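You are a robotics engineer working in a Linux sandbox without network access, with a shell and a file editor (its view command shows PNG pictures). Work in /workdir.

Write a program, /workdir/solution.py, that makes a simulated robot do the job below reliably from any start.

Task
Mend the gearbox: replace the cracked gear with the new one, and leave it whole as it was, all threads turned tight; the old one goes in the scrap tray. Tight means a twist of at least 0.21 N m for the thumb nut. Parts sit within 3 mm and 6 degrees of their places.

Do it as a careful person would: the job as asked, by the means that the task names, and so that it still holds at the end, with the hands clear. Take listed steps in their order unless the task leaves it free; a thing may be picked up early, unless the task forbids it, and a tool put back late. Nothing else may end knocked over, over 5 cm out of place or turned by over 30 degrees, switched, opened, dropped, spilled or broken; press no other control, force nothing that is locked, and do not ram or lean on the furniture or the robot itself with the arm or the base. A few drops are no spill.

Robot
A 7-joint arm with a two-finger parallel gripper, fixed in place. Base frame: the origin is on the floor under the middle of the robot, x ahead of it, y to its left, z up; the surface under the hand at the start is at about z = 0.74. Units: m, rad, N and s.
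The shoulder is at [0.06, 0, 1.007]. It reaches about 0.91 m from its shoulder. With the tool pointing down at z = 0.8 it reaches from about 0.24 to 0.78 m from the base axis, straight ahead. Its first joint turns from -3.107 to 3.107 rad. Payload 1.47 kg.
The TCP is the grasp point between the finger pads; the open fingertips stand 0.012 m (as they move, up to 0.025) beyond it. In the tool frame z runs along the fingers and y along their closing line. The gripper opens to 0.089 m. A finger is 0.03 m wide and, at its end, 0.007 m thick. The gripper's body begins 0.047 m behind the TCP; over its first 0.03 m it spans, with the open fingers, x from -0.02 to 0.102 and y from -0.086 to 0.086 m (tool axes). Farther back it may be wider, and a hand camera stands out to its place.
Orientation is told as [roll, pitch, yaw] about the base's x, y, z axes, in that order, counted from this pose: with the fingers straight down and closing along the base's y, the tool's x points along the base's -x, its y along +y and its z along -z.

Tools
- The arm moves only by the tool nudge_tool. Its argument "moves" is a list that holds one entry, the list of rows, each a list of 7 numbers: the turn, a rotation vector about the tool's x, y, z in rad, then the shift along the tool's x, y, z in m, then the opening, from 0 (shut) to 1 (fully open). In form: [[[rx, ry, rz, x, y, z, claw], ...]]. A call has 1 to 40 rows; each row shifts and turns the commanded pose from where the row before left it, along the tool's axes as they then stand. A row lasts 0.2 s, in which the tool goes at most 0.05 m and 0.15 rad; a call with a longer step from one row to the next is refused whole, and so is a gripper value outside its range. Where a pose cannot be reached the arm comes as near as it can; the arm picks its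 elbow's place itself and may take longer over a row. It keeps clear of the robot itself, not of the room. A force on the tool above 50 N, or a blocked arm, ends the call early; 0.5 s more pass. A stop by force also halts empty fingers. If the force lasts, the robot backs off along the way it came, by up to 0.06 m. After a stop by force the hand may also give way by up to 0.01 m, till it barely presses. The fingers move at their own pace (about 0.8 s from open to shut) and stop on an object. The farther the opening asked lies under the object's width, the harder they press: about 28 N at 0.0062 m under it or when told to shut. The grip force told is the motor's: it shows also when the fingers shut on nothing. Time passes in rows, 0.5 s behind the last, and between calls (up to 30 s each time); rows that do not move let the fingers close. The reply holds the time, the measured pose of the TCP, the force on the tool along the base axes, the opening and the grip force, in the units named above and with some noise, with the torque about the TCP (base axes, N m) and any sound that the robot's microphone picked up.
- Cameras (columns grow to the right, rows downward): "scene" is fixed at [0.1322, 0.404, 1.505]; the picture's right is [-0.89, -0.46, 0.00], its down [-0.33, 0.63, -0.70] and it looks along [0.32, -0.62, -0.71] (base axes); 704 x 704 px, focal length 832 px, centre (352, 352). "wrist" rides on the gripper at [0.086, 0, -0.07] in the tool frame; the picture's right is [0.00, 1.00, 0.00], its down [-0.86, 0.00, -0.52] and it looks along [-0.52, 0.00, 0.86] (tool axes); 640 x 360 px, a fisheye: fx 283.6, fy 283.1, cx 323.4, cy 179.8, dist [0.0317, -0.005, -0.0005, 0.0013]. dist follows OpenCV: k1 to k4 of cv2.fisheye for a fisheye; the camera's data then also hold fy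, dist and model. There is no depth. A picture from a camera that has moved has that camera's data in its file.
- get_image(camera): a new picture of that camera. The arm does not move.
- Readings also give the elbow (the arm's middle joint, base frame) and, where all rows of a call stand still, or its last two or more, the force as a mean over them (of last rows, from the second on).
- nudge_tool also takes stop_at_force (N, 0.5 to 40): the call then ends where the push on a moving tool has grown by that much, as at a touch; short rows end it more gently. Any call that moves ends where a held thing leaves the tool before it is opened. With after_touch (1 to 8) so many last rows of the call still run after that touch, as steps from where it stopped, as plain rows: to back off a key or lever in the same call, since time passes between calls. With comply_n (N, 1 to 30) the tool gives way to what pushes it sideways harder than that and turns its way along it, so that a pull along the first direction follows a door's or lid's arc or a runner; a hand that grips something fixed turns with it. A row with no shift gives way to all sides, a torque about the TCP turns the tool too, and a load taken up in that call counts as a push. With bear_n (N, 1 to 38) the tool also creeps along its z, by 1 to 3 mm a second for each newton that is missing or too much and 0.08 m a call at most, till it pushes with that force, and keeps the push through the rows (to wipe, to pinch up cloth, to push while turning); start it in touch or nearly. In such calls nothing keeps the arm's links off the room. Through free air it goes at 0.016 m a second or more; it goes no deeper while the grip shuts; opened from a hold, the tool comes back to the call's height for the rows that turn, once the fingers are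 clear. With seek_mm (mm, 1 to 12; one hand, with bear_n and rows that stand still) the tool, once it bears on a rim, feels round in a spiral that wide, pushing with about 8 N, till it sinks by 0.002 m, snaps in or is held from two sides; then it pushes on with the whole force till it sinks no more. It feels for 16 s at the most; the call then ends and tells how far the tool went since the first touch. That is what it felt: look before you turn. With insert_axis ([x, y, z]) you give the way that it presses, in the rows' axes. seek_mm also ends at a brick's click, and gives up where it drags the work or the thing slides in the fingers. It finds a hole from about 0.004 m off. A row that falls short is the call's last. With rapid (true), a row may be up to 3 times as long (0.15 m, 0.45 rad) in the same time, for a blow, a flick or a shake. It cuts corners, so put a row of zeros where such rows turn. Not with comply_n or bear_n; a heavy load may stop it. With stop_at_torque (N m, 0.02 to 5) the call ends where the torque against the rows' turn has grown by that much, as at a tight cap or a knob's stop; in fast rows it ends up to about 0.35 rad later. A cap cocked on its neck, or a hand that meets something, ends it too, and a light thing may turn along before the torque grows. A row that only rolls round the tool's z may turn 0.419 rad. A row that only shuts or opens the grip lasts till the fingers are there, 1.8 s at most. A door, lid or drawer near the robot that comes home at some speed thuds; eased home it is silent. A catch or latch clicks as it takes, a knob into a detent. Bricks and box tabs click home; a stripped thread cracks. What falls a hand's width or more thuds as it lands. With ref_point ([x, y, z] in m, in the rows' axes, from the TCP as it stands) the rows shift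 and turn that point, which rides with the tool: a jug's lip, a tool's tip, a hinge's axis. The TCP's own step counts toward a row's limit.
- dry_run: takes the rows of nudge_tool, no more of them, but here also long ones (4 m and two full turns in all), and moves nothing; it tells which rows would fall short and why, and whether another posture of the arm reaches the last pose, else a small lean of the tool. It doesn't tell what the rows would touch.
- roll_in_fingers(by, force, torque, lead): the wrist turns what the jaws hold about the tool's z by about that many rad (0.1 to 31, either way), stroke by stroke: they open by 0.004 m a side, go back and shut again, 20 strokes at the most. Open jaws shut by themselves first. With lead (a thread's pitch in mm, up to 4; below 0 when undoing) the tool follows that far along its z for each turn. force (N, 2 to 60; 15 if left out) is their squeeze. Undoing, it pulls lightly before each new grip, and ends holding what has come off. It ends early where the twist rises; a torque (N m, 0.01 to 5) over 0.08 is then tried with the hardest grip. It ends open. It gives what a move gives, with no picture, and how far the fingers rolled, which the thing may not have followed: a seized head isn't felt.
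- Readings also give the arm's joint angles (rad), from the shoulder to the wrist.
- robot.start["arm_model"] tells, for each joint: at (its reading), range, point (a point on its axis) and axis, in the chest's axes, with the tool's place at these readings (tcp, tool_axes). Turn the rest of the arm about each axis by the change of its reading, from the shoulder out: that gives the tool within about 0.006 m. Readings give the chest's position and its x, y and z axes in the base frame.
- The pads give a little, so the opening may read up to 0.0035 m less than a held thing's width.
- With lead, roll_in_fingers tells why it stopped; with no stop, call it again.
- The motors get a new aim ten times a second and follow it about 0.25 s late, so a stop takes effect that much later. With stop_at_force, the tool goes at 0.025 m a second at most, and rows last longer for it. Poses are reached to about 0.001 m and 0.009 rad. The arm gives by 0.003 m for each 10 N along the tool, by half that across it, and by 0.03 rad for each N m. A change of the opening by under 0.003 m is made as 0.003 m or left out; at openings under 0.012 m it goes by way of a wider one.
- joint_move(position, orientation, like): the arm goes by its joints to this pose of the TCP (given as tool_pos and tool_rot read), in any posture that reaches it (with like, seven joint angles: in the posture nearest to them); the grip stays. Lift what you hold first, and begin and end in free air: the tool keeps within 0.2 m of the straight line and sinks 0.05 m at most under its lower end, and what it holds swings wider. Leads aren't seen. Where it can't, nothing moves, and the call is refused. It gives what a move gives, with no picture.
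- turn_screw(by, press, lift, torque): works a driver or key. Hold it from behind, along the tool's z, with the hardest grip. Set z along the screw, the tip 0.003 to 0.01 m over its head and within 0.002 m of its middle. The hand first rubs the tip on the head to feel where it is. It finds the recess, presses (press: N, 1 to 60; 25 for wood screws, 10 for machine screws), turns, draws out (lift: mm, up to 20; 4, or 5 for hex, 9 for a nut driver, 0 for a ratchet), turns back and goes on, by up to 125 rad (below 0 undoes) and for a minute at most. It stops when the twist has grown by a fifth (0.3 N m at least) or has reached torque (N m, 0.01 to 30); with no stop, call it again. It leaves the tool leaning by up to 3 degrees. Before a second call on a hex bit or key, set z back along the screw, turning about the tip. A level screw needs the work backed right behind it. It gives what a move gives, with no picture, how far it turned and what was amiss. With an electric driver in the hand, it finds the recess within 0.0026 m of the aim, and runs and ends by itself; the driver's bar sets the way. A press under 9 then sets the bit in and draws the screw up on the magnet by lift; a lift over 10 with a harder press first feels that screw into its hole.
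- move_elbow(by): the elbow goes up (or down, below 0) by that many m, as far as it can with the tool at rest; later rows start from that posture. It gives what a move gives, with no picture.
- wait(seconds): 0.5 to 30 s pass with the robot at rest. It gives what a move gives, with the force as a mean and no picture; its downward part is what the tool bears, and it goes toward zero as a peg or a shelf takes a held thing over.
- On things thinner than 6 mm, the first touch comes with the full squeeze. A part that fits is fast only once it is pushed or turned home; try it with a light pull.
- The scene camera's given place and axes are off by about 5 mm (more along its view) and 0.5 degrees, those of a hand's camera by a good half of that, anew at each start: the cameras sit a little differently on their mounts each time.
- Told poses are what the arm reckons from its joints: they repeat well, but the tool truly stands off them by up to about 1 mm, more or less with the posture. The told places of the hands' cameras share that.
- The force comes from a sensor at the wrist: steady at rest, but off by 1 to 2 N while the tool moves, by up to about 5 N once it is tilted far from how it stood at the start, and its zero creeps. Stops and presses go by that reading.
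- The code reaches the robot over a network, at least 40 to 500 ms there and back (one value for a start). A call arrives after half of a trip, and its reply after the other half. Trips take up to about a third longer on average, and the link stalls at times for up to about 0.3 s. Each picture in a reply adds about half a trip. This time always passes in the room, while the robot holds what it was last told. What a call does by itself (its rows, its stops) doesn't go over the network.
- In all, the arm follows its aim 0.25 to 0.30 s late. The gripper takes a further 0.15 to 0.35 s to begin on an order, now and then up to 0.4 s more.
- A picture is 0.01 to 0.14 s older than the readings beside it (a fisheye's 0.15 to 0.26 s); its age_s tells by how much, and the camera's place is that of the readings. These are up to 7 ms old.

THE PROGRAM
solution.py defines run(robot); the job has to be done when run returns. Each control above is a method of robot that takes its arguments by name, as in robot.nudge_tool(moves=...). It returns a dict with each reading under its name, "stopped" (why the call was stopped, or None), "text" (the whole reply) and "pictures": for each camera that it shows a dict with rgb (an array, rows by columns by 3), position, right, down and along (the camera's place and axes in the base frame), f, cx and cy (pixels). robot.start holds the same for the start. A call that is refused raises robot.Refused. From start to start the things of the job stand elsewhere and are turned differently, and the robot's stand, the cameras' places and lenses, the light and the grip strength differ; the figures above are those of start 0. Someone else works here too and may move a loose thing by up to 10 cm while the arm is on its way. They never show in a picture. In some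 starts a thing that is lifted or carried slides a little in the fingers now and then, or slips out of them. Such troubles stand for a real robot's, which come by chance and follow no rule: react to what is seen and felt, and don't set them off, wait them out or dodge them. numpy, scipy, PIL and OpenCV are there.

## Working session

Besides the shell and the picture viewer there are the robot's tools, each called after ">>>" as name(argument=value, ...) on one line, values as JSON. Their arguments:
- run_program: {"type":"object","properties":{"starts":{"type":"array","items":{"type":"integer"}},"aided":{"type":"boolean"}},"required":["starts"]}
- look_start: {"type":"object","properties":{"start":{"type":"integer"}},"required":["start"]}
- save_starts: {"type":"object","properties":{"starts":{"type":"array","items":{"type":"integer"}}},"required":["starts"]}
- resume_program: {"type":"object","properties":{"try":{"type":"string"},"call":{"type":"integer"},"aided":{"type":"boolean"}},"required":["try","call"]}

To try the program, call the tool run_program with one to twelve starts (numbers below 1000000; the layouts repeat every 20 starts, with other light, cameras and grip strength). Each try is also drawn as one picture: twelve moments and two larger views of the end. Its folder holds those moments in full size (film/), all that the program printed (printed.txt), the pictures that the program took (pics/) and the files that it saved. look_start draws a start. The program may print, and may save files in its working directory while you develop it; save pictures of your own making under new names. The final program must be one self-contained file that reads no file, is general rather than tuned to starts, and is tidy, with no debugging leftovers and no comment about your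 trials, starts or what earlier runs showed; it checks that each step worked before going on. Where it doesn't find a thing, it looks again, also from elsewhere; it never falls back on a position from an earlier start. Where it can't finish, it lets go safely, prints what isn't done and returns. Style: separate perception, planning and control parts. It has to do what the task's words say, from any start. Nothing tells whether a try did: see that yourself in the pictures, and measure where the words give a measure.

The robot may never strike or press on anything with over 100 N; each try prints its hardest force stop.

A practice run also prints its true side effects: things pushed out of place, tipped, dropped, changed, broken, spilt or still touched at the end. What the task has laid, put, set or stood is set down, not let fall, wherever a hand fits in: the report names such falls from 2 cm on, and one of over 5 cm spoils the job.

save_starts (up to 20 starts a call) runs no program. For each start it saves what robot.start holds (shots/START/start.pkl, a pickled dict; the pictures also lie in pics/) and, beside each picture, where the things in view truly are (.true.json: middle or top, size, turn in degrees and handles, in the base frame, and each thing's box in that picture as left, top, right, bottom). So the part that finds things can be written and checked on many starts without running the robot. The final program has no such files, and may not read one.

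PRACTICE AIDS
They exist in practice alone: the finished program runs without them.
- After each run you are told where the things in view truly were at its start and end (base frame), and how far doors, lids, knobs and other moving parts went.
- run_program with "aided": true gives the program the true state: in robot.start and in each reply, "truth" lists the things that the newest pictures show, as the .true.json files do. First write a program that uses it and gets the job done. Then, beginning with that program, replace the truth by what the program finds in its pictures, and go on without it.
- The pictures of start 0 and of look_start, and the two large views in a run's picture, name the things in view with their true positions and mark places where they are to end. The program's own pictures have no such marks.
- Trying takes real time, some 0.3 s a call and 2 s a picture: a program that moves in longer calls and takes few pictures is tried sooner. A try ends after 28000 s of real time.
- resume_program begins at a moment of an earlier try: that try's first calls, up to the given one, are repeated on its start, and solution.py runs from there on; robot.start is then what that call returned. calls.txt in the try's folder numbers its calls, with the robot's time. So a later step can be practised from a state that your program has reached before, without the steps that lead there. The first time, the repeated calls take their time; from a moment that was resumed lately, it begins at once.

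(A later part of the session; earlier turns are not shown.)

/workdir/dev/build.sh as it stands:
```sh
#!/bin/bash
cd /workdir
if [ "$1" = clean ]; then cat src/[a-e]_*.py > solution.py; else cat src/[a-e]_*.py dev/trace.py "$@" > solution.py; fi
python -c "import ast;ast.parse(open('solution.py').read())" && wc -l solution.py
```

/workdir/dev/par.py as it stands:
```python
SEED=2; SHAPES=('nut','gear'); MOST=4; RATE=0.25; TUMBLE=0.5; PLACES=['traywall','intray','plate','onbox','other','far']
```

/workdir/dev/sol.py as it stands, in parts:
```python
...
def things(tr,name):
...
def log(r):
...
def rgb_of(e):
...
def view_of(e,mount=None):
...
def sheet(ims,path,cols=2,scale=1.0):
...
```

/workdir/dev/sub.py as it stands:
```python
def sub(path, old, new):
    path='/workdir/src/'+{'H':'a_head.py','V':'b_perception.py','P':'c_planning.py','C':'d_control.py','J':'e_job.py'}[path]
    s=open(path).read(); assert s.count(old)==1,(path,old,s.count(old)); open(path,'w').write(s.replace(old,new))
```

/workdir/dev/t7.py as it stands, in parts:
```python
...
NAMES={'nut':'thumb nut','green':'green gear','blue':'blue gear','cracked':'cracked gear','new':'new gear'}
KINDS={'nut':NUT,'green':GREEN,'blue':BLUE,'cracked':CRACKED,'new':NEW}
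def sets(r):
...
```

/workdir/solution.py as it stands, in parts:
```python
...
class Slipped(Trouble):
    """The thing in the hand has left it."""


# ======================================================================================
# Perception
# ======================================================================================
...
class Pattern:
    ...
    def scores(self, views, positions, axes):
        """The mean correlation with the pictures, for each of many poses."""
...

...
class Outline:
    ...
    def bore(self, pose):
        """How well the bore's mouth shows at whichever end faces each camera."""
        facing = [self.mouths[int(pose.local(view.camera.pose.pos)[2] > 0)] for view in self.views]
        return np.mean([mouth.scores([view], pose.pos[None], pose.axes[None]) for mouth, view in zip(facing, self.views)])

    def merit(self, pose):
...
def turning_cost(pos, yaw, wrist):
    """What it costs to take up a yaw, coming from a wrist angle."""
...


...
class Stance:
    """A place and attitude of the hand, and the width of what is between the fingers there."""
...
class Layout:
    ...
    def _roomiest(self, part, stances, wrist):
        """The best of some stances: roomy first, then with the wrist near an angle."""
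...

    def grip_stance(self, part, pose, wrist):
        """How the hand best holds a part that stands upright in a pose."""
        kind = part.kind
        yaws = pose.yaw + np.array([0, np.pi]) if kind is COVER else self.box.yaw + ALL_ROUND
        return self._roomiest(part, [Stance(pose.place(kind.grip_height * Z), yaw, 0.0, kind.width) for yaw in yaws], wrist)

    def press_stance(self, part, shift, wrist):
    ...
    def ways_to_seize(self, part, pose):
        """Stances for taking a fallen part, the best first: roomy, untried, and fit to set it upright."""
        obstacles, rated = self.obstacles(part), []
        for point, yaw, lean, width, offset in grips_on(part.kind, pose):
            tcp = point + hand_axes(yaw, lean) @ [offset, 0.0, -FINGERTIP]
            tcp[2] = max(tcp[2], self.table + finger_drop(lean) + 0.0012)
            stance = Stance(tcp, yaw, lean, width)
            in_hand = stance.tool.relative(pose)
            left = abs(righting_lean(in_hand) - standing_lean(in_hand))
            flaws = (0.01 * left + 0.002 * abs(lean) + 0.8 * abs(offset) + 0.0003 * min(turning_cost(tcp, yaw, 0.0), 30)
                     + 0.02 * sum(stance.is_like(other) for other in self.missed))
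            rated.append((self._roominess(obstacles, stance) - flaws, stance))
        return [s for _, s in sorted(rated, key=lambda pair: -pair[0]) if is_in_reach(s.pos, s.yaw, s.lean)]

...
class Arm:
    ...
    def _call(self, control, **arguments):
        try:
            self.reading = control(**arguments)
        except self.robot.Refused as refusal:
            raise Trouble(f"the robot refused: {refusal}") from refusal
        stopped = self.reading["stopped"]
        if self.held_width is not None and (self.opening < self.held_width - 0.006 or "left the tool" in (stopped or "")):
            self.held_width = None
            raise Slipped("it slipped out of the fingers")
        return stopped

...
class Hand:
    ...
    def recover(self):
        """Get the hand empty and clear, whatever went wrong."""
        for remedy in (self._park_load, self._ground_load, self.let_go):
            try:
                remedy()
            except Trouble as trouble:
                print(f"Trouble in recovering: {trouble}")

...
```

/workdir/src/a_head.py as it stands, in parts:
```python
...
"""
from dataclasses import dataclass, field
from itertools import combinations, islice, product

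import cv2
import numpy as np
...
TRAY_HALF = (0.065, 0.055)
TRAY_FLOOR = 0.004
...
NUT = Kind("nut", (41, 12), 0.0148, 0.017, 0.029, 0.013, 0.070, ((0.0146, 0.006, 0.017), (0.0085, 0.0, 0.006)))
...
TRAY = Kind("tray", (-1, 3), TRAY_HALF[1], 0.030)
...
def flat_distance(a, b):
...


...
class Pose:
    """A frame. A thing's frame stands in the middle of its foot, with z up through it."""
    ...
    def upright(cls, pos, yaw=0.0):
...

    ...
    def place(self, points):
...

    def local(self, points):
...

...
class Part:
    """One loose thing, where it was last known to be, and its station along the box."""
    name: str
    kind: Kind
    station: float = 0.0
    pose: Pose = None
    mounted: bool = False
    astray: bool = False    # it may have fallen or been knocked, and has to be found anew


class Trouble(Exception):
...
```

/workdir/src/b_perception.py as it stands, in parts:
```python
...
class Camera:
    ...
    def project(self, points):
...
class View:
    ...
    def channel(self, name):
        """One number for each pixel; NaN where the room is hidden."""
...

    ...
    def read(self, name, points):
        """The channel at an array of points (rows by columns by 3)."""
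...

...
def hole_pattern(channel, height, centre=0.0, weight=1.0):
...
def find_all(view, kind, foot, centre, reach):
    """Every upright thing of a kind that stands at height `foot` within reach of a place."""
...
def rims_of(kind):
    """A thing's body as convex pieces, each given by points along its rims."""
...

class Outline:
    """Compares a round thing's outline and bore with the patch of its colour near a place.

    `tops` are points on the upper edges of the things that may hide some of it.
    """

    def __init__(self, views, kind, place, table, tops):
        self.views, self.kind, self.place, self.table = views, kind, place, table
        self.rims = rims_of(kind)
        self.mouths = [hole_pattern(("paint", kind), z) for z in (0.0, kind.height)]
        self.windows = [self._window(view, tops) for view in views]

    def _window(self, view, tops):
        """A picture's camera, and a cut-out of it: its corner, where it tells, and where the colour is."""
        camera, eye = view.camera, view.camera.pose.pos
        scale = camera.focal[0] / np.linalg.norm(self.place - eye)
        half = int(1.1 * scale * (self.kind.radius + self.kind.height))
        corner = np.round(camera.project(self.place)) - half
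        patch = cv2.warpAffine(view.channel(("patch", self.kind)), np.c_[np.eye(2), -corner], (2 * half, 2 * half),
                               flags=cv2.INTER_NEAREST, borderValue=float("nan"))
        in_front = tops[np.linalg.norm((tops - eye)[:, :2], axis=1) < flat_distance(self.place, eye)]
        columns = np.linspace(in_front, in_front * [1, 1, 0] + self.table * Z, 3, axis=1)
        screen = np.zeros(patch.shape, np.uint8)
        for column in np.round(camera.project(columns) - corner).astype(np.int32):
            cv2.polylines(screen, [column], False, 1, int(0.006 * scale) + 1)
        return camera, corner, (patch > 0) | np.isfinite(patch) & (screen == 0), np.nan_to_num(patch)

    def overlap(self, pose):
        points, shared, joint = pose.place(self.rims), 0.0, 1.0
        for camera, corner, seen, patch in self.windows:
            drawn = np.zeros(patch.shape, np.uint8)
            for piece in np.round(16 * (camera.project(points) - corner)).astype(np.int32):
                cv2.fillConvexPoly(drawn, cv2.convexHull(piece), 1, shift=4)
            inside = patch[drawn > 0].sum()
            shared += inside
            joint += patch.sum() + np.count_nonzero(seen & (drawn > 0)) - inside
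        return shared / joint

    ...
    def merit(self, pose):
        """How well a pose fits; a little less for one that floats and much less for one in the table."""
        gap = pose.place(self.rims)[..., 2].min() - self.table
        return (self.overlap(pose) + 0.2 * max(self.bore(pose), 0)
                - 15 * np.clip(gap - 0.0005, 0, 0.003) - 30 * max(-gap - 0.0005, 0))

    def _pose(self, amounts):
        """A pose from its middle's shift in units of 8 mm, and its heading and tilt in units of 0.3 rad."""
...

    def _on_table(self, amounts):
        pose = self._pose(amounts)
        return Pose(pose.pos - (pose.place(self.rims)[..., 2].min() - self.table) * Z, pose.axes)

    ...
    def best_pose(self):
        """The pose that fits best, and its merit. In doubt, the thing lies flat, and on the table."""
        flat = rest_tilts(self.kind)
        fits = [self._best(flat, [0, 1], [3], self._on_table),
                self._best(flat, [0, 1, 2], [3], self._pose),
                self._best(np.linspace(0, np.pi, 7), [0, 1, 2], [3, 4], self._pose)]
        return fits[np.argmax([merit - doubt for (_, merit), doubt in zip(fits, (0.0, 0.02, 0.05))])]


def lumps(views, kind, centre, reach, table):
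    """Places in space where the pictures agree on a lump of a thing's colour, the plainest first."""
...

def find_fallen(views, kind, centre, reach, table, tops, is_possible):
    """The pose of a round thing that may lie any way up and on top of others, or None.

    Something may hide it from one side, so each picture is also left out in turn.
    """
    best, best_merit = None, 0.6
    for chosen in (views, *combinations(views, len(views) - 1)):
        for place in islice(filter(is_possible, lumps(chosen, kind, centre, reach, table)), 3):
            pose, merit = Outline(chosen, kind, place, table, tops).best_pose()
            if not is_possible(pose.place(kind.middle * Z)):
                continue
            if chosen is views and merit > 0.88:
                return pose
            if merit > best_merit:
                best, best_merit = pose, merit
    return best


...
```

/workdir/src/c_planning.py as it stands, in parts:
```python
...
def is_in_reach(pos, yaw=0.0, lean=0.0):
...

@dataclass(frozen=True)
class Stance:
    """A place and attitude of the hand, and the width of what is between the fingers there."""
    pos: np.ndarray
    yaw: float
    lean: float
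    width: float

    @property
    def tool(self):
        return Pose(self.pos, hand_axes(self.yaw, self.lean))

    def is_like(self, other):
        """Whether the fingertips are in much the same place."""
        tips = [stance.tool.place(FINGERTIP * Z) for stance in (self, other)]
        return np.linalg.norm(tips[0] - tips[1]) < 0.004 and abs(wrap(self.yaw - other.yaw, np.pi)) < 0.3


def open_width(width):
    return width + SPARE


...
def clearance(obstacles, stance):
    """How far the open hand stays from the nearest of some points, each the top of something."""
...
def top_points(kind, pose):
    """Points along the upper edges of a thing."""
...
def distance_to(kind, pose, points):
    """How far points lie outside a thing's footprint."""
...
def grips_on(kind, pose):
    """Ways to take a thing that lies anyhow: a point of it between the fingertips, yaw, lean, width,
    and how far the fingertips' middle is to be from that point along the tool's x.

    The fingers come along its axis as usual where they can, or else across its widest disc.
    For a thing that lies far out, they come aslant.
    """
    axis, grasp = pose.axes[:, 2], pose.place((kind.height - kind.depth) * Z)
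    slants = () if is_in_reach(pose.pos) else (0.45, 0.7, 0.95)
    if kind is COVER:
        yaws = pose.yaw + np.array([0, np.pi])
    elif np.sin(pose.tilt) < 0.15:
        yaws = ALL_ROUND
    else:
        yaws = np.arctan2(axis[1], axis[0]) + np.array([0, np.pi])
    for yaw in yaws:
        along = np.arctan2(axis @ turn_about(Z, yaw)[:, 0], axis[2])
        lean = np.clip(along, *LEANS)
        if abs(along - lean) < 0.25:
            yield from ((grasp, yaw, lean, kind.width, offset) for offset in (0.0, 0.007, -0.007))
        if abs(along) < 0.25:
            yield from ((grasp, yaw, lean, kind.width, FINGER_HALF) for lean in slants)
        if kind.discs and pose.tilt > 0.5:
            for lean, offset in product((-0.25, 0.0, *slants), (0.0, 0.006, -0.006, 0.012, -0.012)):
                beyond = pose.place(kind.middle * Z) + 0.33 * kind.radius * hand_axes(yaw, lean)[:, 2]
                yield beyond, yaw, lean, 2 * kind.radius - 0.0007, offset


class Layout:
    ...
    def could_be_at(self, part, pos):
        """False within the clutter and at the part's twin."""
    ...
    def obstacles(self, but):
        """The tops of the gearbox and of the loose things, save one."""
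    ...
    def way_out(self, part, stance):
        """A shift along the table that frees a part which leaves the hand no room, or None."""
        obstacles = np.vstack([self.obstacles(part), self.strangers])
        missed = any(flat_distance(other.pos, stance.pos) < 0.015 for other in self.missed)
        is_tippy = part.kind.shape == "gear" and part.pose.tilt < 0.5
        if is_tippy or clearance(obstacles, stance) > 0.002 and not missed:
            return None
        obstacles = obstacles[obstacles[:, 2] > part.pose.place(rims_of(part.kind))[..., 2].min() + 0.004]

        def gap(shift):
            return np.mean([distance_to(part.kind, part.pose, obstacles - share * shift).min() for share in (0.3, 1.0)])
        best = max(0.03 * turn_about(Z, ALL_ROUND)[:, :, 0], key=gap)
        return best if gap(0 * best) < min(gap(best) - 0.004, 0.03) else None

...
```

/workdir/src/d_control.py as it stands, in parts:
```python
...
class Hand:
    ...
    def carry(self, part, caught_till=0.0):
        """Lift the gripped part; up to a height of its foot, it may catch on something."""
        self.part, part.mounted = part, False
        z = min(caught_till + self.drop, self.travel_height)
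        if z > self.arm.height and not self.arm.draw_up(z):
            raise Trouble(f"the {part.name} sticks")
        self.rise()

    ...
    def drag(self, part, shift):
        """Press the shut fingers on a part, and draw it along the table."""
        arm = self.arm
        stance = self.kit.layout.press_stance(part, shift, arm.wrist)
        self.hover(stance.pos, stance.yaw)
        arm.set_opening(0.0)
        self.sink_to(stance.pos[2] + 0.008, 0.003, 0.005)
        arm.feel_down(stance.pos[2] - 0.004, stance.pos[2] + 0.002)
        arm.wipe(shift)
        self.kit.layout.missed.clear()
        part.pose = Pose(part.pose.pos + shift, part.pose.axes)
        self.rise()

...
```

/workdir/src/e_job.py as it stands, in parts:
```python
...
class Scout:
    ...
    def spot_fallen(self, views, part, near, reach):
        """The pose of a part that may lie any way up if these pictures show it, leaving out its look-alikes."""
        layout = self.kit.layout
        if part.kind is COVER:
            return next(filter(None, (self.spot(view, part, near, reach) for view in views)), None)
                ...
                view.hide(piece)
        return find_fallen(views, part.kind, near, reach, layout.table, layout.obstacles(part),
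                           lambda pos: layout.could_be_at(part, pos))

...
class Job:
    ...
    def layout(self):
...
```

```bash
cd /workdir; cat > /tmp/crop.py <<'E'
exec(open('/workdir/dev/sol.py').read())
def crops(r,idx,c,half=45):
    L=log(r); out=[]
    for i in idx:
        v=view_of(L[i]); u=np.round(v.camera.project(np.array(c))).astype(int)
        im=cv2.warpAffine(rgb_of(L[i]),np.c_[np.eye(2),half-u],(2*half,2*half))
        pa=cv2.warpAffine(v.channel(('patch',NUT)),np.c_[np.eye(2),half-u],(2*half,2*half),flags=cv2.INTER_NEAREST,borderValue=float('nan'))
        pa=np.where(np.isnan(pa),128,pa*255).astype(np.uint8)
        out+= [im,np.dstack([pa]*3)]
    return out
ims=crops('025_start3',[79,80,81],[0.308,0.592,0.752])+crops('025_start3',[53,54,55],things(log('025_start3')[53]['truth'],'thumb nut')[0]['centre'])
L=log('025_start9'); 
for i in (53,56,59,62): print(i,[(t['centre'],t['tilt']) for t in things(L[i]['truth'],'thumb nut')])
L=log('025_start3'); 
for i in (53,56,59,62): print(i,[(t['centre'],t['tilt']) for t in things(L[i]['truth'],'thumb nut')])
ims+=crops('025_start9',[62,63,64],[0.378,0.554,0.752])
sheet(ims,'/tmp/p.png',6,2.5)
E
python /tmp/crop.py
```

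```text
53 [([0.398, 0.421, 0.749], 0), ([0.383, 0.557, 0.753], 0)]
56 [([0.398, 0.421, 0.749], 0), ([0.383, 0.557, 0.753], 0)]
59 [([0.398, 0.421, 0.749], 0), ([0.383, 0.557, 0.753], 0)]
62 [([0.398, 0.421, 0.749], 0), ([0.383, 0.557, 0.753], 0)]
53 [([0.462, 0.445, 0.749], 0), ([0.313, 0.459, 0.752], 180)]
56 [([0.462, 0.445, 0.749], 0), ([0.313, 0.459, 0.752], 180)]
59 [([0.462, 0.445, 0.749], 0), ([0.313, 0.459, 0.752], 180)]
62 [([0.462, 0.445, 0.749], 0), ([0.314, 0.487, 0.752], 180)]
```

View /tmp/p.png

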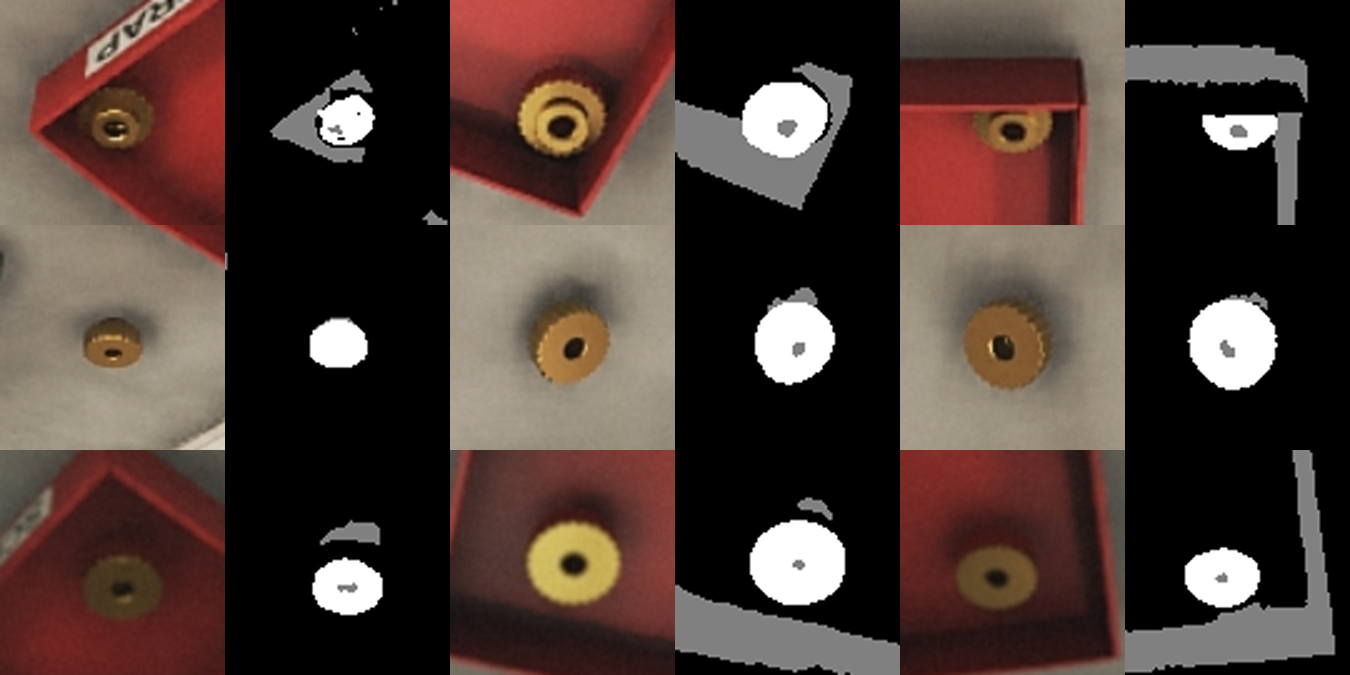

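```bash
cd /workdir; cat > /tmp/e.py <<'E'
exec(open('/workdir/dev/sub.py').read())
sub('V','''class Outline:
    """Compares a round thing's outline and bore with the patch of its colour near a place.

    `tops` are points on the upper edges of the things that may hide some of it.
    """

    def __init__(self, views, kind, place, table, tops):
        self.views, self.kind, self.place, self.table = views, kind, place, table
        self.rims = rims_of(kind)
        self.mouths = [hole_pattern(("paint", kind), z) for z in (0.0, kind.height)]
        self.windows = [self._window(view, tops) for view in views]
''','''@dataclass(frozen=True)
class Surroundings:
    """What is known of the place where a fallen thing is looked for."""
    table: float
    tray: Pose
    tops: np.ndarray        # points on the upper edges of the things that may hide some of it
    admits: Callable        # whether its middle could be at a place


class Outline:
    """Compares a round thing's outline and bore with the patch of its colour near a place."""

    def __init__(self, views, kind, place, around):
        self.views, self.kind, self.place = views, kind, place
        in_tray = (np.abs(around.tray.local(place)[:2]) < TRAY_HALF).all()
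        self.floor = around.table + TRAY_FLOOR * in_tray
        self.mirrors_tray = in_tray and kind is NUT
        self.rims = rims_of(kind)
        self.mouths = [hole_pattern(("paint", kind), z) for z in (0.0, kind.height)]
        self.windows = [self._window(view, around.tops) for view in views]
''')
sub('V','in_front * [1, 1, 0] + self.table * Z','in_front * [1, 1, 0] + self.floor * Z')
sub('V','''    def overlap(self, pose):
        points, shared, joint = pose.place(self.rims), 0.0, 1.0
''','''    def _showing(self, pose):
        """The pieces that show the thing's colour. Of brass that lies flat in the tray, only the upper faces do."""
        points, upward = pose.place(self.rims), pose.axes[2, 2]
        return np.split(points, 2, axis=1)[int(upward > 0)] if self.mirrors_tray and abs(upward) > 0.98 else points

    def overlap(self, pose):
        points, shared, joint = self._showing(pose), 0.0, 1.0
''')
sub('V','''        """How well a pose fits; a little less for one that floats and much less for one in the table."""
        gap = pose.place(self.rims)[..., 2].min() - self.table
''','''        """How well a pose fits; a little less for one that floats and much less for one in the floor."""
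        gap = pose.place(self.rims)[..., 2].min() - self.floor
''')
sub('V','''    def _on_table(self, amounts):
        pose = self._pose(amounts)
        return Pose(pose.pos - (pose.place(self.rims)[..., 2].min() - self.table) * Z, pose.axes)''','''    def _on_floor(self, amounts):
        pose = self._pose(amounts)
        return Pose(pose.pos - (pose.place(self.rims)[..., 2].min() - self.floor) * Z, pose.axes)''')
sub('V','In doubt, the thing lies flat, and on the table."""','In doubt, the thing lies flat, and on the floor."""')
sub('V','[3], self._on_table)','[3], self._on_floor)')
sub('V','def find_fallen(views, kind, centre, reach, table, tops, is_possible):','def find_fallen(views, kind, centre, reach, around):')
sub('V','''        for place in islice(filter(is_possible, lumps(chosen, kind, centre, reach, table)), 3):
            pose, merit = Outline(chosen, kind, place, table, tops).best_pose()
            if not is_possible(pose.place(kind.middle * Z)):''','''        for place in islice(filter(around.admits, lumps(chosen, kind, centre, reach, around.table)), 3):
            pose, merit = Outline(chosen, kind, place, around).best_pose()
            if not around.admits(pose.place(kind.middle * Z)):''')
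sub('H','from dataclasses import dataclass, field\nfrom itertools import combinations, islice, product\n','from dataclasses import dataclass, field\nfrom itertools import combinations, islice, product\nfrom typing import Callable\n')
sub('J','''        return find_fallen(views, part.kind, near, reach, layout.table, layout.obstacles(part),
                           lambda pos: layout.could_be_at(part, pos))''','''        around = Surroundings(layout.table, self.kit.tray.pose, layout.obstacles(part),
                              lambda pos: layout.could_be_at(part, pos))
        return find_fallen(views, part.kind, near, reach, around)''')
sub('P','''        if kind.discs and pose.tilt > 0.5:
''','''        if kind.discs and pose.tilt > (0.5 if is_in_reach(grasp, yaw, lean) else 0.2):
''')
sub('H','''has to be found anew
''','''has to be found anew
    drags: int = 0          # how often it has been drawn along since it was last lifted
''')
sub('P','''        if is_tippy or clearance(obstacles, stance) > 0.002 and not missed:''','''        if is_tippy or part.drags >= 2 or clearance(obstacles, stance) > 0.002 and not missed:''')
sub('P','best = max(0.03 * turn_about','best = max(0.024 * turn_about')
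sub('C','''        self.part, part.mounted = part, False
''','''        self.part, part.mounted, part.drags = part, False, 0
''')
sub('C','''        part.pose = Pose(part.pose.pos + shift, part.pose.axes)
''','''        part.pose, part.drags = Pose(part.pose.pos + shift, part.pose.axes), part.drags + 1
''')
E
python /tmp/e.py
cat > dev/t8.py <<'E'
# offline find_fallen for things in the tray
exec(open('/workdir/dev/t7.py').read().split("def one(a)")[0])
def one(a):
    r,part,idx=a; L=LOGS[r]; kind=KINDS[part]
    mid=np.mean([L[i]['pos'] for i in idx],0)
    ts=[t for i in idx for t in things(L[i]['truth'],NAMES[part])]
    tr=[t for i in idx for t in things(L[i]['truth'],'scrap tray')]
    if not ts or not tr: return None
    t=min(ts,key=lambda t:flat_distance(t['centre'],mid)); table=L[idx[0]]['table']
    views=[view_of(L[i]) for i in idx]
    g=Pose.upright([*tr[0]['centre'][:2],table]); f=[p for v in views for p in find_all(v,TRAY,table,g.pos,0.05)]
    if not f: return None
    tray=f[0]
    if distance_to(TRAY,tray,np.array(t['centre']))>0.0: return None
    p=find_fallen(views,kind,np.array(t['centre']),0.03,Surroundings(table,tray,top_points(TRAY,tray),lambda p:True))
    s=f"{r} {part} {idx[0]} true t{t['tilt']} z{t['centre'][2]}"
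    if p is None: return s+' NONE'
    return s+' -> t%.0f err %s'%(np.degrees(p.tilt),np.round((p.place(kind.height/2*Z)-t['centre'])*1e3).astype(int))
if __name__=='__main__':
    LOGS={r:log(r) for r in sys.argv[2:]}
    jobs=[(r,p,i) for r in LOGS for p,i in sets(r) if p in KINDS][::int(sys.argv[1])]
    with Pool(2) as P: print('\n'.join(filter(None,P.map(one,jobs))))
E
time python dev/t8.py 1 025_start3 025_start9 025_start0 025_start7 025_start11 025_start12
```

```text
025_start3 nut 53 true t180 z0.752 -> t180 err [-1 -1  1]
025_start3 nut 58 true t180 z0.752 -> t180 err [-1 -1  1]
025_start3 nut 61 true t180 z0.752 -> t180 err [ 0 -1  1]
025_start3 nut 64 true t180 z0.752 -> t180 err [-2  0  1]
025_start3 nut 67 true t180 z0.752 -> t180 err [-1 -1  1]
025_start3 nut 70 true t180 z0.752 -> t180 err [-2  0  1]
025_start3 nut 73 true t180 z0.752 -> t180 err [-1  0  1]
025_start3 nut 76 true t180 z0.752 -> t180 err [-1 -1  1]
025_start3 nut 79 true t180 z0.752 -> t180 err [-1  0  1]
025_start3 nut 82 true t180 z0.752 -> t180 err [-1  0  1]
025_start3 nut 85 true t180 z0.752 -> t180 err [-1 -1  1]
025_start3 nut 88 true t180 z0.752 -> t180 err [-1  0  1]
025_start3 nut 91 true t180 z0.752 -> t180 err [-1  0  1]
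025_start3 nut 94 true t180 z0.752 -> t180 err [-1  0  1]
025_start3 nut 97 true t180 z0.752 -> t180 err [-1 -1  1]
025_start3 nut 100 true t180 z0.752 -> t180 err [-1 -1  1]
025_start9 blue 14 true t0 z0.761 -> t0 err [-1  0  0]
025_start9 blue 17 true t0 z0.761 -> t0 err [-1  0  0]
025_start9 nut 48 true t46 z0.756 -> t0 err [-6  2  4]
025_start9 nut 53 true t0 z0.753 -> t0 err [-1  0 -1]
025_start9 nut 56 true t0 z0.753 -> t0 err [ 0  0 -1]
025_start9 nut 59 true t0 z0.753 -> t0 err [ 0  0 -1]
025_start9 nut 62 true t0 z0.753 -> t0 err [ 0  0 -1]
025_start0 blue 24 true t60 z0.778 -> t56 err [-1  1 -1]
025_start0 blue 27 true t60 z0.778 -> t61 err [ 0  2 -1]
025_start7 blue 54 true t22 z0.771 -> t22 err [0 0 0]
025_start7 blue 57 true t22 z0.771 -> t22 err [0 1 0]
025_start7 blue 108 true t22 z0.771 -> t23 err [0 0 0]
025_start7 blue 159 true t22 z0.771 -> t23 err [ 2 -3  0]
025_start7 blue 176 true t11 z0.767 -> t0 err [ 2 -3 -6]
025_start7 blue 215 true t11 z0.767 -> t11 err [ 0  0 -1]
025_start7 blue 220 true t0 z0.761 -> t0 err [0 0 0]
real	1m12.755s
user	2m10.632s
sys	0m2.768s
```

```bash
cd /workdir; cat > /tmp/e.py <<'E'
exec(open('/workdir/dev/sub.py').read())
sub('H','''    """The thing in the hand has left it."""
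''','''    """The thing in the hand has left it."""


MISHAPS = (Trouble, ValueError, IndexError, cv2.error)      # the last three: a picture that makes no sense
''')
sub('J','''            except Trouble as trouble:
                print(f"Trouble at''','''            except MISHAPS as trouble:
                print(f"Trouble at''')
sub('C','''            except Trouble as trouble:
                print(f"Trouble in recovering''','''            except MISHAPS as trouble:
                print(f"Trouble in recovering''')
sub('V','''        facing = [self.mouths[int(pose.local(view.camera.pose.pos)[2] > 0)] for view in self.views]
        return np.mean([mouth.scores([view], pose.pos[None], pose.axes[None]) for mouth, view in zip(facing, self.views)])
''','''        facing = [(self.mouths[int(pose.local(view.camera.pose.pos)[2] > 0)], view) for view in self.views]
        return np.mean([mouth.scores([view], pose.pos[None], pose.axes[None]) for mouth, view in facing])
''')
sub('P','''        return self._roomiest(part, [Stance(pose.place(kind.grip_height * Z), yaw, 0.0, kind.width) for yaw in yaws], wrist)
''','''        tcp = pose.place(kind.grip_height * Z)
        return self._roomiest(part, [Stance(tcp, yaw, 0.0, kind.width) for yaw in yaws], wrist)
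''')
sub('P','''            flaws = (0.01 * left + 0.002 * abs(lean) + 0.8 * abs(offset) + 0.0003 * min(turning_cost(tcp, yaw, 0.0), 30)
''','''            flaws = (0.01 * left + 0.002 * abs(lean) + 0.8 * abs(offset)
                     + 0.0003 * min(turning_cost(tcp, yaw, 0.0), 30)
''')
sub('C','''        if self.held_width is not None and (self.opening < self.held_width - 0.006 or "left the tool" in (stopped or "")):
            self.held_width = None
            raise Slipped("it slipped out of the fingers")
''','''        has_left = "left the tool" in (stopped or "")
        if self.held_width is not None and (has_left or self.opening < self.held_width - 0.006):
            self.held_width = None
            raise Slipped("it slipped out of the fingers")
''')
import re
for f in 'a_head b_perception c_planning d_control e_job'.split():
    p=f'/workdir/src/{f}.py'; s=open(p).read(); s2=re.sub(r'\n{4,}','\n\n\n',s); open(p,'w').write(s2)
E
python /tmp/e.py; dev/build.sh clean; awk 'length>120{print FILENAME":"FNR": "length}' solution.py; python -m pyflakes solution.py 2>&1 | head; python - <<'E'
import re
s=open('/workdir/solution.py').read()
print([m.start() for m in re.finditer(r'\n{4,}',s)])
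import ast
t=ast.parse(s)
names=[n.name for n in ast.walk(t) if isinstance(n,(ast.FunctionDef,ast.ClassDef))]+[x.id for n in t.body if isinstance(n,ast.Assign) for tg in n.targets for x in ast.walk(tg) if isinstance(x,ast.Name)]
print([n for n in names if len(re.findall(r'\b'+n+r'\b',s))<2])
for m in re.finditer(r'\n+# =====.*\n# (.*)\n',s): print(repr(m.group(0)[:6]),m.group(1))
E
echo "SEED=3; SHAPES=('nut','gear'); MOST=4; RATE=0.25; TUMBLE=0.5; PLACES=['traywall','intray','intray','plate','onbox','other','far']" > dev/par.py; dev/build.sh dev/par.py dev/inject2.py
```

```text
1992 solution.py
python3.13: No module named pyflakes
[]
[]
'\n\n# ==' The things of the job
'\n\n\n# =' Perception
'\n\n\n# =' Planning
'\n\n# ==' Control
'\n\n\n# =' The job
2112 solution.py
```

```bash
cd /workdir; tail -c 120 src/c_planning.py | cat -A | tail -3; head -3 src/d_control.py | cat -A; for f in src/*.py; do tail -c 3 $f | xxd | head -1; done; echo >> src/c_planning.py; dev/build.sh dev/par.py dev/inject2.py; mkdir -p bak; rm -rf bak/src_v2d; cp -r src bak/src_v2d
```

```text
 self.table) < 0.001$
        return part.mounted or stands and is_in_reach(part.pose.pos) and not self.is_in_tray(part)$
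$
# ======================================================================================$
# Control$
2113 solution.pybash: xxd: command not found
bash: xxd: command not found
bash: xxd: command not found
bash: xxd: command not found
bash: xxd: command not found
```

>>> run_program(starts=[3,9,14,15,16], aided=true)

```text
start 3: the program ran to its end; ended at 1167 s after 675 calls; force stops 0; side effects: none; picture: runs/026_start3/film.png
truly, at the start (base frame, m): new gear middle [0.621, 0.149, 0.762], turned -47.0 degrees; blue gear middle [0.451, 0.296, 0.784], turned -45.0 degrees; green gear middle [0.481, 0.266, 0.789], turned -45.0 degrees; acrylic cover middle [0.451, 0.296, 0.806], turned -45.0 degrees; thumb nut middle [0.386, 0.361, 0.818], turned -45.0 degrees; thumb nut middle [0.516, 0.231, 0.818], turned -45.0 degrees; cracked gear middle [0.422, 0.325, 0.779], turned -45.0 degrees; scrap tray top [0.303, 0.515, 0.744], turned -45.0 degrees
truly, at the end (base frame, m): new gear middle [0.422, 0.325, 0.779], turned 5.0 degrees; blue gear middle [0.451, 0.296, 0.784], turned 112.0 degrees; green gear middle [0.481, 0.266, 0.789], turned -44.0 degrees; acrylic cover middle [0.451, 0.295, 0.806], turned -45.0 degrees; thumb nut middle [0.386, 0.361, 0.818], turned 25.0 degrees; thumb nut middle [0.516, 0.231, 0.818], turned -23.0 degrees; cracked gear middle [0.301, 0.513, 0.766], turned 175.0 degrees; scrap tray top [0.301, 0.514, 0.744], turned -45.0 degrees; scrap tray middle [0.301, 0.514, 0.755], turned -45.0 degrees; gearbox leaflet middle [0.622, 0.587, 0.873], turned -40.0 degrees
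inject nut at the green gear intray tumble
Trouble at 'take off the nut at the green gear': it slipped out of the fingers
inject blue gear onbox 
Trouble at 'take off the blue gear': it slipped out of the fingers
inject cracked gear onbox tumble
Trouble at 'put the cracked gear in the tray': it slipped out of the fingers
inject cracked gear intray 
Trouble at 'put the cracked gear in the tray': it slipped out of the fingers
The gearbox is mended.
clock 1166.8 calls 675 pics 89

start 9: the program ran to its end; ended at 961 s after 461 calls; force stops 0; side effects: none; picture: runs/026_start9/film.png
truly, at the start (base frame, m): new gear middle [0.475, 0.292, 0.762], turned 120.0 degrees; blue gear middle [0.557, 0.331, 0.784], turned -45.0 degrees; green gear middle [0.587, 0.302, 0.789], turned -45.0 degrees; acrylic cover middle [0.557, 0.331, 0.806], turned -45.0 degrees; thumb nut middle [0.492, 0.396, 0.818], turned -45.0 degrees; thumb nut middle [0.622, 0.266, 0.818], turned -45.0 degrees; cracked gear middle [0.528, 0.361, 0.779], turned -45.0 degrees; scrap tray top [0.409, 0.55, 0.744], turned -45.0 degrees
truly, at the end (base frame, m): new gear middle [0.527, 0.361, 0.779], turned 150.0 degrees; blue gear middle [0.557, 0.331, 0.784], turned -29.0 degrees; green gear middle [0.587, 0.301, 0.789], turned 30.0 degrees; acrylic cover middle [0.557, 0.331, 0.806], turned -45.0 degrees; thumb nut middle [0.492, 0.396, 0.818], turned 11.0 degrees; thumb nut middle [0.622, 0.266, 0.818], turned -30.0 degrees; cracked gear middle [0.407, 0.553, 0.766], turned -168.0 degrees; scrap tray top [0.409, 0.55, 0.744], turned -45.0 degrees; scrap tray middle [0.409, 0.55, 0.755], turned -45.0 degrees; gearbox leaflet middle [0.682, 0.6, 0.873], turned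 -47.0 degrees
inject cracked gear onbox 
Trouble at 'put the cracked gear in the tray': it slipped out of the fingers
The gearbox is mended.
clock 959.5 calls 461 pics 54

start 14: the program ran to its end; ended at 1482 s after 847 calls; force stops 0; side effects: none; picture: runs/026_start14/film.png
truly, at the start (base frame, m): new gear middle [0.592, 0.319, 0.762], turned -23.0 degrees; blue gear middle [0.451, 0.366, 0.784], turned -45.0 degrees; green gear middle [0.481, 0.337, 0.789], turned -45.0 degrees; acrylic cover middle [0.451, 0.366, 0.806], turned -45.0 degrees; thumb nut middle [0.386, 0.431, 0.818], turned -45.0 degrees; thumb nut middle [0.516, 0.301, 0.818], turned -45.0 degrees; cracked gear middle [0.422, 0.396, 0.779], turned -45.0 degrees; scrap tray top [0.303, 0.585, 0.744], turned -45.0 degrees
truly, at the end (base frame, m): new gear middle [0.336, 0.607, 0.781], turned -74.0 degrees; blue gear middle [0.252, 0.426, 0.757], turned -15.0 degrees; green gear middle [0.551, 0.427, 0.752], turned -45.0 degrees; acrylic cover middle [0.371, 0.277, 0.744], turned -45.0 degrees; thumb nut middle [0.442, 0.527, 0.749], turned 124.0 degrees; thumb nut middle [0.551, 0.196, 0.749], turned 150.0 degrees; cracked gear middle [0.3, 0.583, 0.766], turned 97.0 degrees; scrap tray top [0.303, 0.586, 0.744], turned -45.0 degrees; scrap tray middle [0.303, 0.586, 0.755], turned -45.0 degrees
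inject nut at the new gear intray tumble
Trouble at 'take off the nut at the new gear': it slipped out of the fingers
inject cracked gear traywall tumble
Trouble at 'put the cracked gear in the tray': it slipped out of the fingers
Trouble at 'fit the new gear': it slipped out of the fingers
Trouble at 'fit the new gear': the new gear has slid in the fingers
inject new gear intray 
Trouble at 'fit the new gear': it slipped out of the fingers
Trouble at 'fit the new gear': the cracked gear could not be pinned down
Trouble at 'fit the new gear': the cracked gear could not be pinned down
Trouble at 'fit the new gear': the cracked gear could not be pinned down
Trouble at 'fit the new gear': the cracked gear could not be pinned down
Trouble at 'fit the new gear': the cracked gear could not be pinned down
Trouble at 'fit the new gear': the cracked gear could not be pinned down
Trouble at 'fit the new gear': the cracked gear could not be pinned down
Not done: fit the new gear; fit the blue gear; fit the green gear; fit the cover; screw on the nut at the green gear; screw on the nut at the new gear; see that the cracked gear is still in the tray
clock 1481.8 calls 847 pics 185

start 15: the program ran to its end; ended at 1136 s after 611 calls; force stops 0; side effects: none; picture: runs/026_start15/film.png
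truly, at the start (base frame, m): new gear middle [0.454, -0.233, 0.762], turned -74.0 degrees; blue gear middle [0.478, -0.01, 0.784], turned -90.0 degrees; green gear middle [0.478, -0.052, 0.789], turned -90.0 degrees; acrylic cover middle [0.478, -0.01, 0.806], turned -90.0 degrees; thumb nut middle [0.478, 0.082, 0.818], turned -90.0 degrees; thumb nut middle [0.478, -0.102, 0.818], turned -90.0 degrees; cracked gear middle [0.478, 0.032, 0.779], turned -90.0 degrees; scrap tray top [0.528, 0.25, 0.744], turned -90.0 degrees; scrap tray middle [0.528, 0.25, 0.755], turned -90.0 degrees; gearbox leaflet middle [0.787, -0.122, 0.873], turned -89.0 degrees
truly, at the end (base frame, m): new gear middle [0.478, 0.032, 0.779], turned 178.0 degrees; blue gear middle [0.478, -0.01, 0.784], turned 139.0 degrees; green gear middle [0.478, -0.052, 0.789], turned -90.0 degrees; acrylic cover middle [0.478, -0.01, 0.806], turned -90.0 degrees; thumb nut middle [0.478, 0.082, 0.818], turned -56.0 degrees; thumb nut middle [0.478, -0.102, 0.818], turned -66.0 degrees; cracked gear middle [0.53, 0.249, 0.766], turned -46.0 degrees; scrap tray top [0.529, 0.25, 0.744], turned -90.0 degrees; scrap tray middle [0.529, 0.25, 0.755], turned -90.0 degrees
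Trouble at 'take off the green gear': it slipped out of the fingers
inject blue gear intray 
Trouble at 'take off the blue gear': it slipped out of the fingers
Trouble at 'take off the blue gear': it slipped out of the fingers
Trouble at 'put the cracked gear in the tray': it slipped out of the fingers
inject new gear other 
Trouble at 'fit the new gear': it slipped out of the fingers
inject blue gear traywall 
Trouble at 'fit the blue gear': it slipped out of the fingers
The gearbox is mended.
clock 1135.5 calls 611 pics 80

start 16: the program ran to its end; ended at 1835 s after 1750 calls; force stops 0; side effects: gb nut0 on the floor; picture: runs/026_start16/film.png
truly, at the start (base frame, m): new gear middle [0.513, 0.318, 0.762], turned 118.0 degrees; blue gear middle [0.38, 0.366, 0.784], turned -45.0 degrees; green gear middle [0.41, 0.337, 0.789], turned -45.0 degrees; acrylic cover middle [0.38, 0.366, 0.806], turned -45.0 degrees; thumb nut middle [0.315, 0.431, 0.818], turned -45.0 degrees; thumb nut middle [0.445, 0.301, 0.818], turned -45.0 degrees; cracked gear middle [0.351, 0.396, 0.779], turned -45.0 degrees; scrap tray top [0.222, 0.447, 0.744], turned -133.0 degrees; scrap tray middle [0.222, 0.447, 0.755], turned -133.0 degrees
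truly, at the end (base frame, m): 
inject nut at the green gear plate tumble
Trouble at 'take off the nut at the green gear': it slipped out of the fingers
inject nut at the new gear onbox 
Trouble at 'take off the nut at the new gear': it slipped out of the fingers
Trouble at 'take off the nut at the new gear': the hand cannot get there
Trouble in recovering: the hand cannot get there
Trouble at 'take off the nut at the new gear': the hand cannot get there
Trouble in recovering: the hand cannot get there
Trouble at 'take off the nut at the new gear': the hand cannot get there
Trouble in recovering: the hand cannot get there
Trouble at 'take off the nut at the new gear': the hand cannot get there
Trouble in recovering: the hand cannot get there
Trouble at 'take off the nut at the new gear': the hand cannot get there
Trouble in recovering: the hand cannot get there
Trouble at 'take off the nut at the new gear': the hand cannot get there
Trouble in recovering: the hand cannot get there
Trouble at 'take off the nut at the new gear': the hand cannot get there
Trouble in recovering: the hand cannot get there
Trouble at 'take off the nut at the new gear': the robot refused: it found no way there; nothing moved
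inject green gear intray tumble
Trouble at 'take off the green gear': it slipped out of the fingers
inject cracked gear intray 
Trouble at 'put the cracked gear in the tray': it slipped out of the fingers
Trouble at 'screw on the nut at the new gear': the robot refused: it found no way there; nothing moved
Trouble at 'screw on the nut at the new gear': the robot refused: it found no way there; nothing moved
Trouble at 'screw on the nut at the new gear': the robot refused: it found no way there; nothing moved
Trouble at 'screw on the nut at the new gear': the robot refused: it found no way there; nothing moved
Trouble at 'screw on the nut at the new gear': the robot refused: it found no way there; nothing moved
Trouble at 'screw on the nut at the new gear': the robot refused: it found no way there; nothing moved
Trouble at 'screw on the nut at the new gear': the robot refused: it found no way there; nothing moved
Trouble at 'screw on the nut at the new gear': the robot refused: it found no way there; nothing moved
Not done: screw on the nut at the new gear; see that the cracked gear is still in the tray
clock 1835.2 calls 1741 pics 174
```

```bash
cd /workdir; python dev/rec.py 026_start16 | cut -c1-150 | head -60
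```

```text
233 INJECT nut at the green gear plate lean 1.18
246     !! Slipped('it slipped out of the fingers')
266   pics 10 true ([0.438, 0.41, 0.749], 0)
271     found P([436.5, 409.4, 739.5] 0.073 t0.0)
283   pics 13 true ([0.438, 0.41, 0.749], 0)
286     found P([437.0, 409.1, 739.5] 0.026 t0.0)
376 INJECT nut at the new gear onbox lean 0.00
388     !! Slipped('it slipped out of the fingers')
408   pics 16 true ([0.438, 0.41, 0.749], 0)
412     found None
413     > search_fallen(nut at the new gear, [0.3144, 0.4315, 0.8471])
435     found P([134.6, 343.4, 754.1] -1.102 t90.0)
448   pics 22 true ([0.141, 0.334, 0.754], 90)
451     found P([149.1, 336.4, 754.1] -2.875 t90.0)
458     > seize(nut at the new gear, list20)
464       S([133.3, 332.0, 773.1] y0.27 l-0.25 w0.029)
471     > park()
533     !! Trouble('the hand cannot get there')
540     > park()
602     !! Trouble('the hand cannot get there')
606         stop [133.8, 333.1, 775.8]
625   pics 25 true ([0.133, 0.333, 0.754], 90)
628     found P([141.8, 335.2, 754.1] -2.916 t90.0)
635     > seize(nut at the new gear, list20)
641       S([125.8, 331.6, 773.1] y0.23 l-0.25 w0.029)
648     > park()
710     !! Trouble('the hand cannot get there')
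717     > park()
779     !! Trouble('the hand cannot get there')
783         stop [124.6, 331.4, 775.1]
802   pics 28 true ([0.124, 0.332, 0.754], 90)
805     found P([132.5, 333.8, 754.1] -2.909 t90.0)
812     > seize(nut at the new gear, list20)
818       S([116.6, 330.1, 773.1] y0.23 l-0.25 w0.029)
825     > park()
887     !! Trouble('the hand cannot get there')
894     > park()
956     !! Trouble('the hand cannot get there')
960         stop [118.3, 331.2, 773.5]
979   pics 31 true ([0.117, 0.331, 0.754], 90)
982     found P([125.6, 332.4, 754.1] -2.944 t90.0)
986     > seize(nut at the new gear, list20)
992       S([109.5, 329.2, 773.1] y0.20 l-0.25 w0.029)
1000     > park()
1062     !! Trouble('the hand cannot get there')
1069     > park()
1131     !! Trouble('the hand cannot get there')
1135         stop [109.0, 329.2, 773.3]
1154   pics 34 true ([0.109, 0.329, 0.754], 90)
1157     found P([117.5, 331.0, 754.1] -2.906 t90.0)
1161     > seize(nut at the new gear, list20)
1167       S([101.6, 327.1, 773.1] y0.24 l-0.25 w0.029)
1176     > park()
1238     !! Trouble('the hand cannot get there')
1245     > park()
1307     !! Trouble('the hand cannot get there')
1311         stop [102.0, 326.8, 775.2]
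1332   pics 37 true ([0.1, 0.327, 0.754], 90)
1338     found P([106.6, 328.8, 754.1] -2.751 t90.0)
1342     > seize(nut at the new gear, list20)
```

```bash
cd /workdir; python dev/rec.py 026_start14 600 | cut -c1-150 | head -50
```

```text
614   pics 25 true ([0.324, 0.475, 0.762], 0)
617     found P([325.6, 474.3, 740.0] 0.095 t0.0)
629   pics 28 true ([0.324, 0.475, 0.762], 0)
632     found P([325.7, 474.3, 740.0] 0.145 t0.0)
642     > pick_up(cracked gear, -1.8500)
670         stop [305.1, 585.7, 796.9]
712     !! Slipped('it slipped out of the fingers')
731   pics 38 true ([0.592, 0.318, 0.762], 0)
734     found P([592.4, 317.2, 740.0] 0.165 t0.0)
739     > pick_up(new gear, 1.8753)
763     !! Slipped('the new gear has slid in the fingers')
768     > park()
771       S([191.7, 505.5, 792.1] y2.88 l0.00 w0.018)
774         stop [192.6, 506.4, 796.6]
775         stop [192.2, 506.0, 796.6]
796   pics 44 true ([0.192, 0.506, 0.762], 0)
799     found P([192.9, 505.7, 740.0] 0.070 t0.0)
807     > pick_up(new gear, -1.8497)
826 INJECT new gear intray lean 0.00
830         stop [319.2, 593.1, 840.9]
838     !! Slipped('it slipped out of the fingers')
857   pics 49 true ([0.336, 0.607, 0.781], 49)
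863     found P([338.3, 594.3, 772.0] 2.482 t90.0)
875   pics 52 true ([0.336, 0.607, 0.781], 49)
881     found P([319.3, 596.7, 770.4] 0.542 t58.0)
892     > pick_up(cracked gear, 1.8774)
900     > search(cracked gear, [0.3012, 0.5833, 0.744])
925     > search(cracked gear, [0.3035, 0.5825, 0.74])
950     > search(cracked gear, [0.3022, 0.5824, 0.74])
975     > search(cracked gear, [0.3033, 0.5825, 0.74])
999     > search(cracked gear, [0.3027, 0.5832, 0.74])
1023     > search(cracked gear, [0.3031, 0.5825, 0.74])
1047     > search(cracked gear, [0.303, 0.5824, 0.74])
1071     > search(cracked gear, [0.3031, 0.5827, 0.74])
1087     !! Trouble('the cracked gear could not be pinned down')
1105   pics 71 true ([0.336, 0.607, 0.781], 49)
1111     found P([321.7, 596.3, 769.0] 0.576 t53.7)
1122     > pick_up(cracked gear, 1.8734)
1130     > search(cracked gear, [0.3047, 0.5828, 0.74])
1154     > search(cracked gear, [0.303, 0.5822, 0.74])
1179     > search(cracked gear, [0.3037, 0.5825, 0.74])
1203     > search(cracked gear, [0.3038, 0.5823, 0.74])
1228     > search(cracked gear, [0.3033, 0.5822, 0.74])
1252     > search(cracked gear, [0.3036, 0.5825, 0.74])
1276     > search(cracked gear, [0.3032, 0.5826, 0.74])
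1300     > search(cracked gear, [0.3037, 0.5825, 0.74])
1316     !! Trouble('the cracked gear could not be pinned down')
1334   pics 90 true ([0.336, 0.607, 0.781], 49)
1340     found P([322.0, 597.4, 767.8] 0.553 t51.9)
1351     > pick_up(cracked gear, 1.8767)
```

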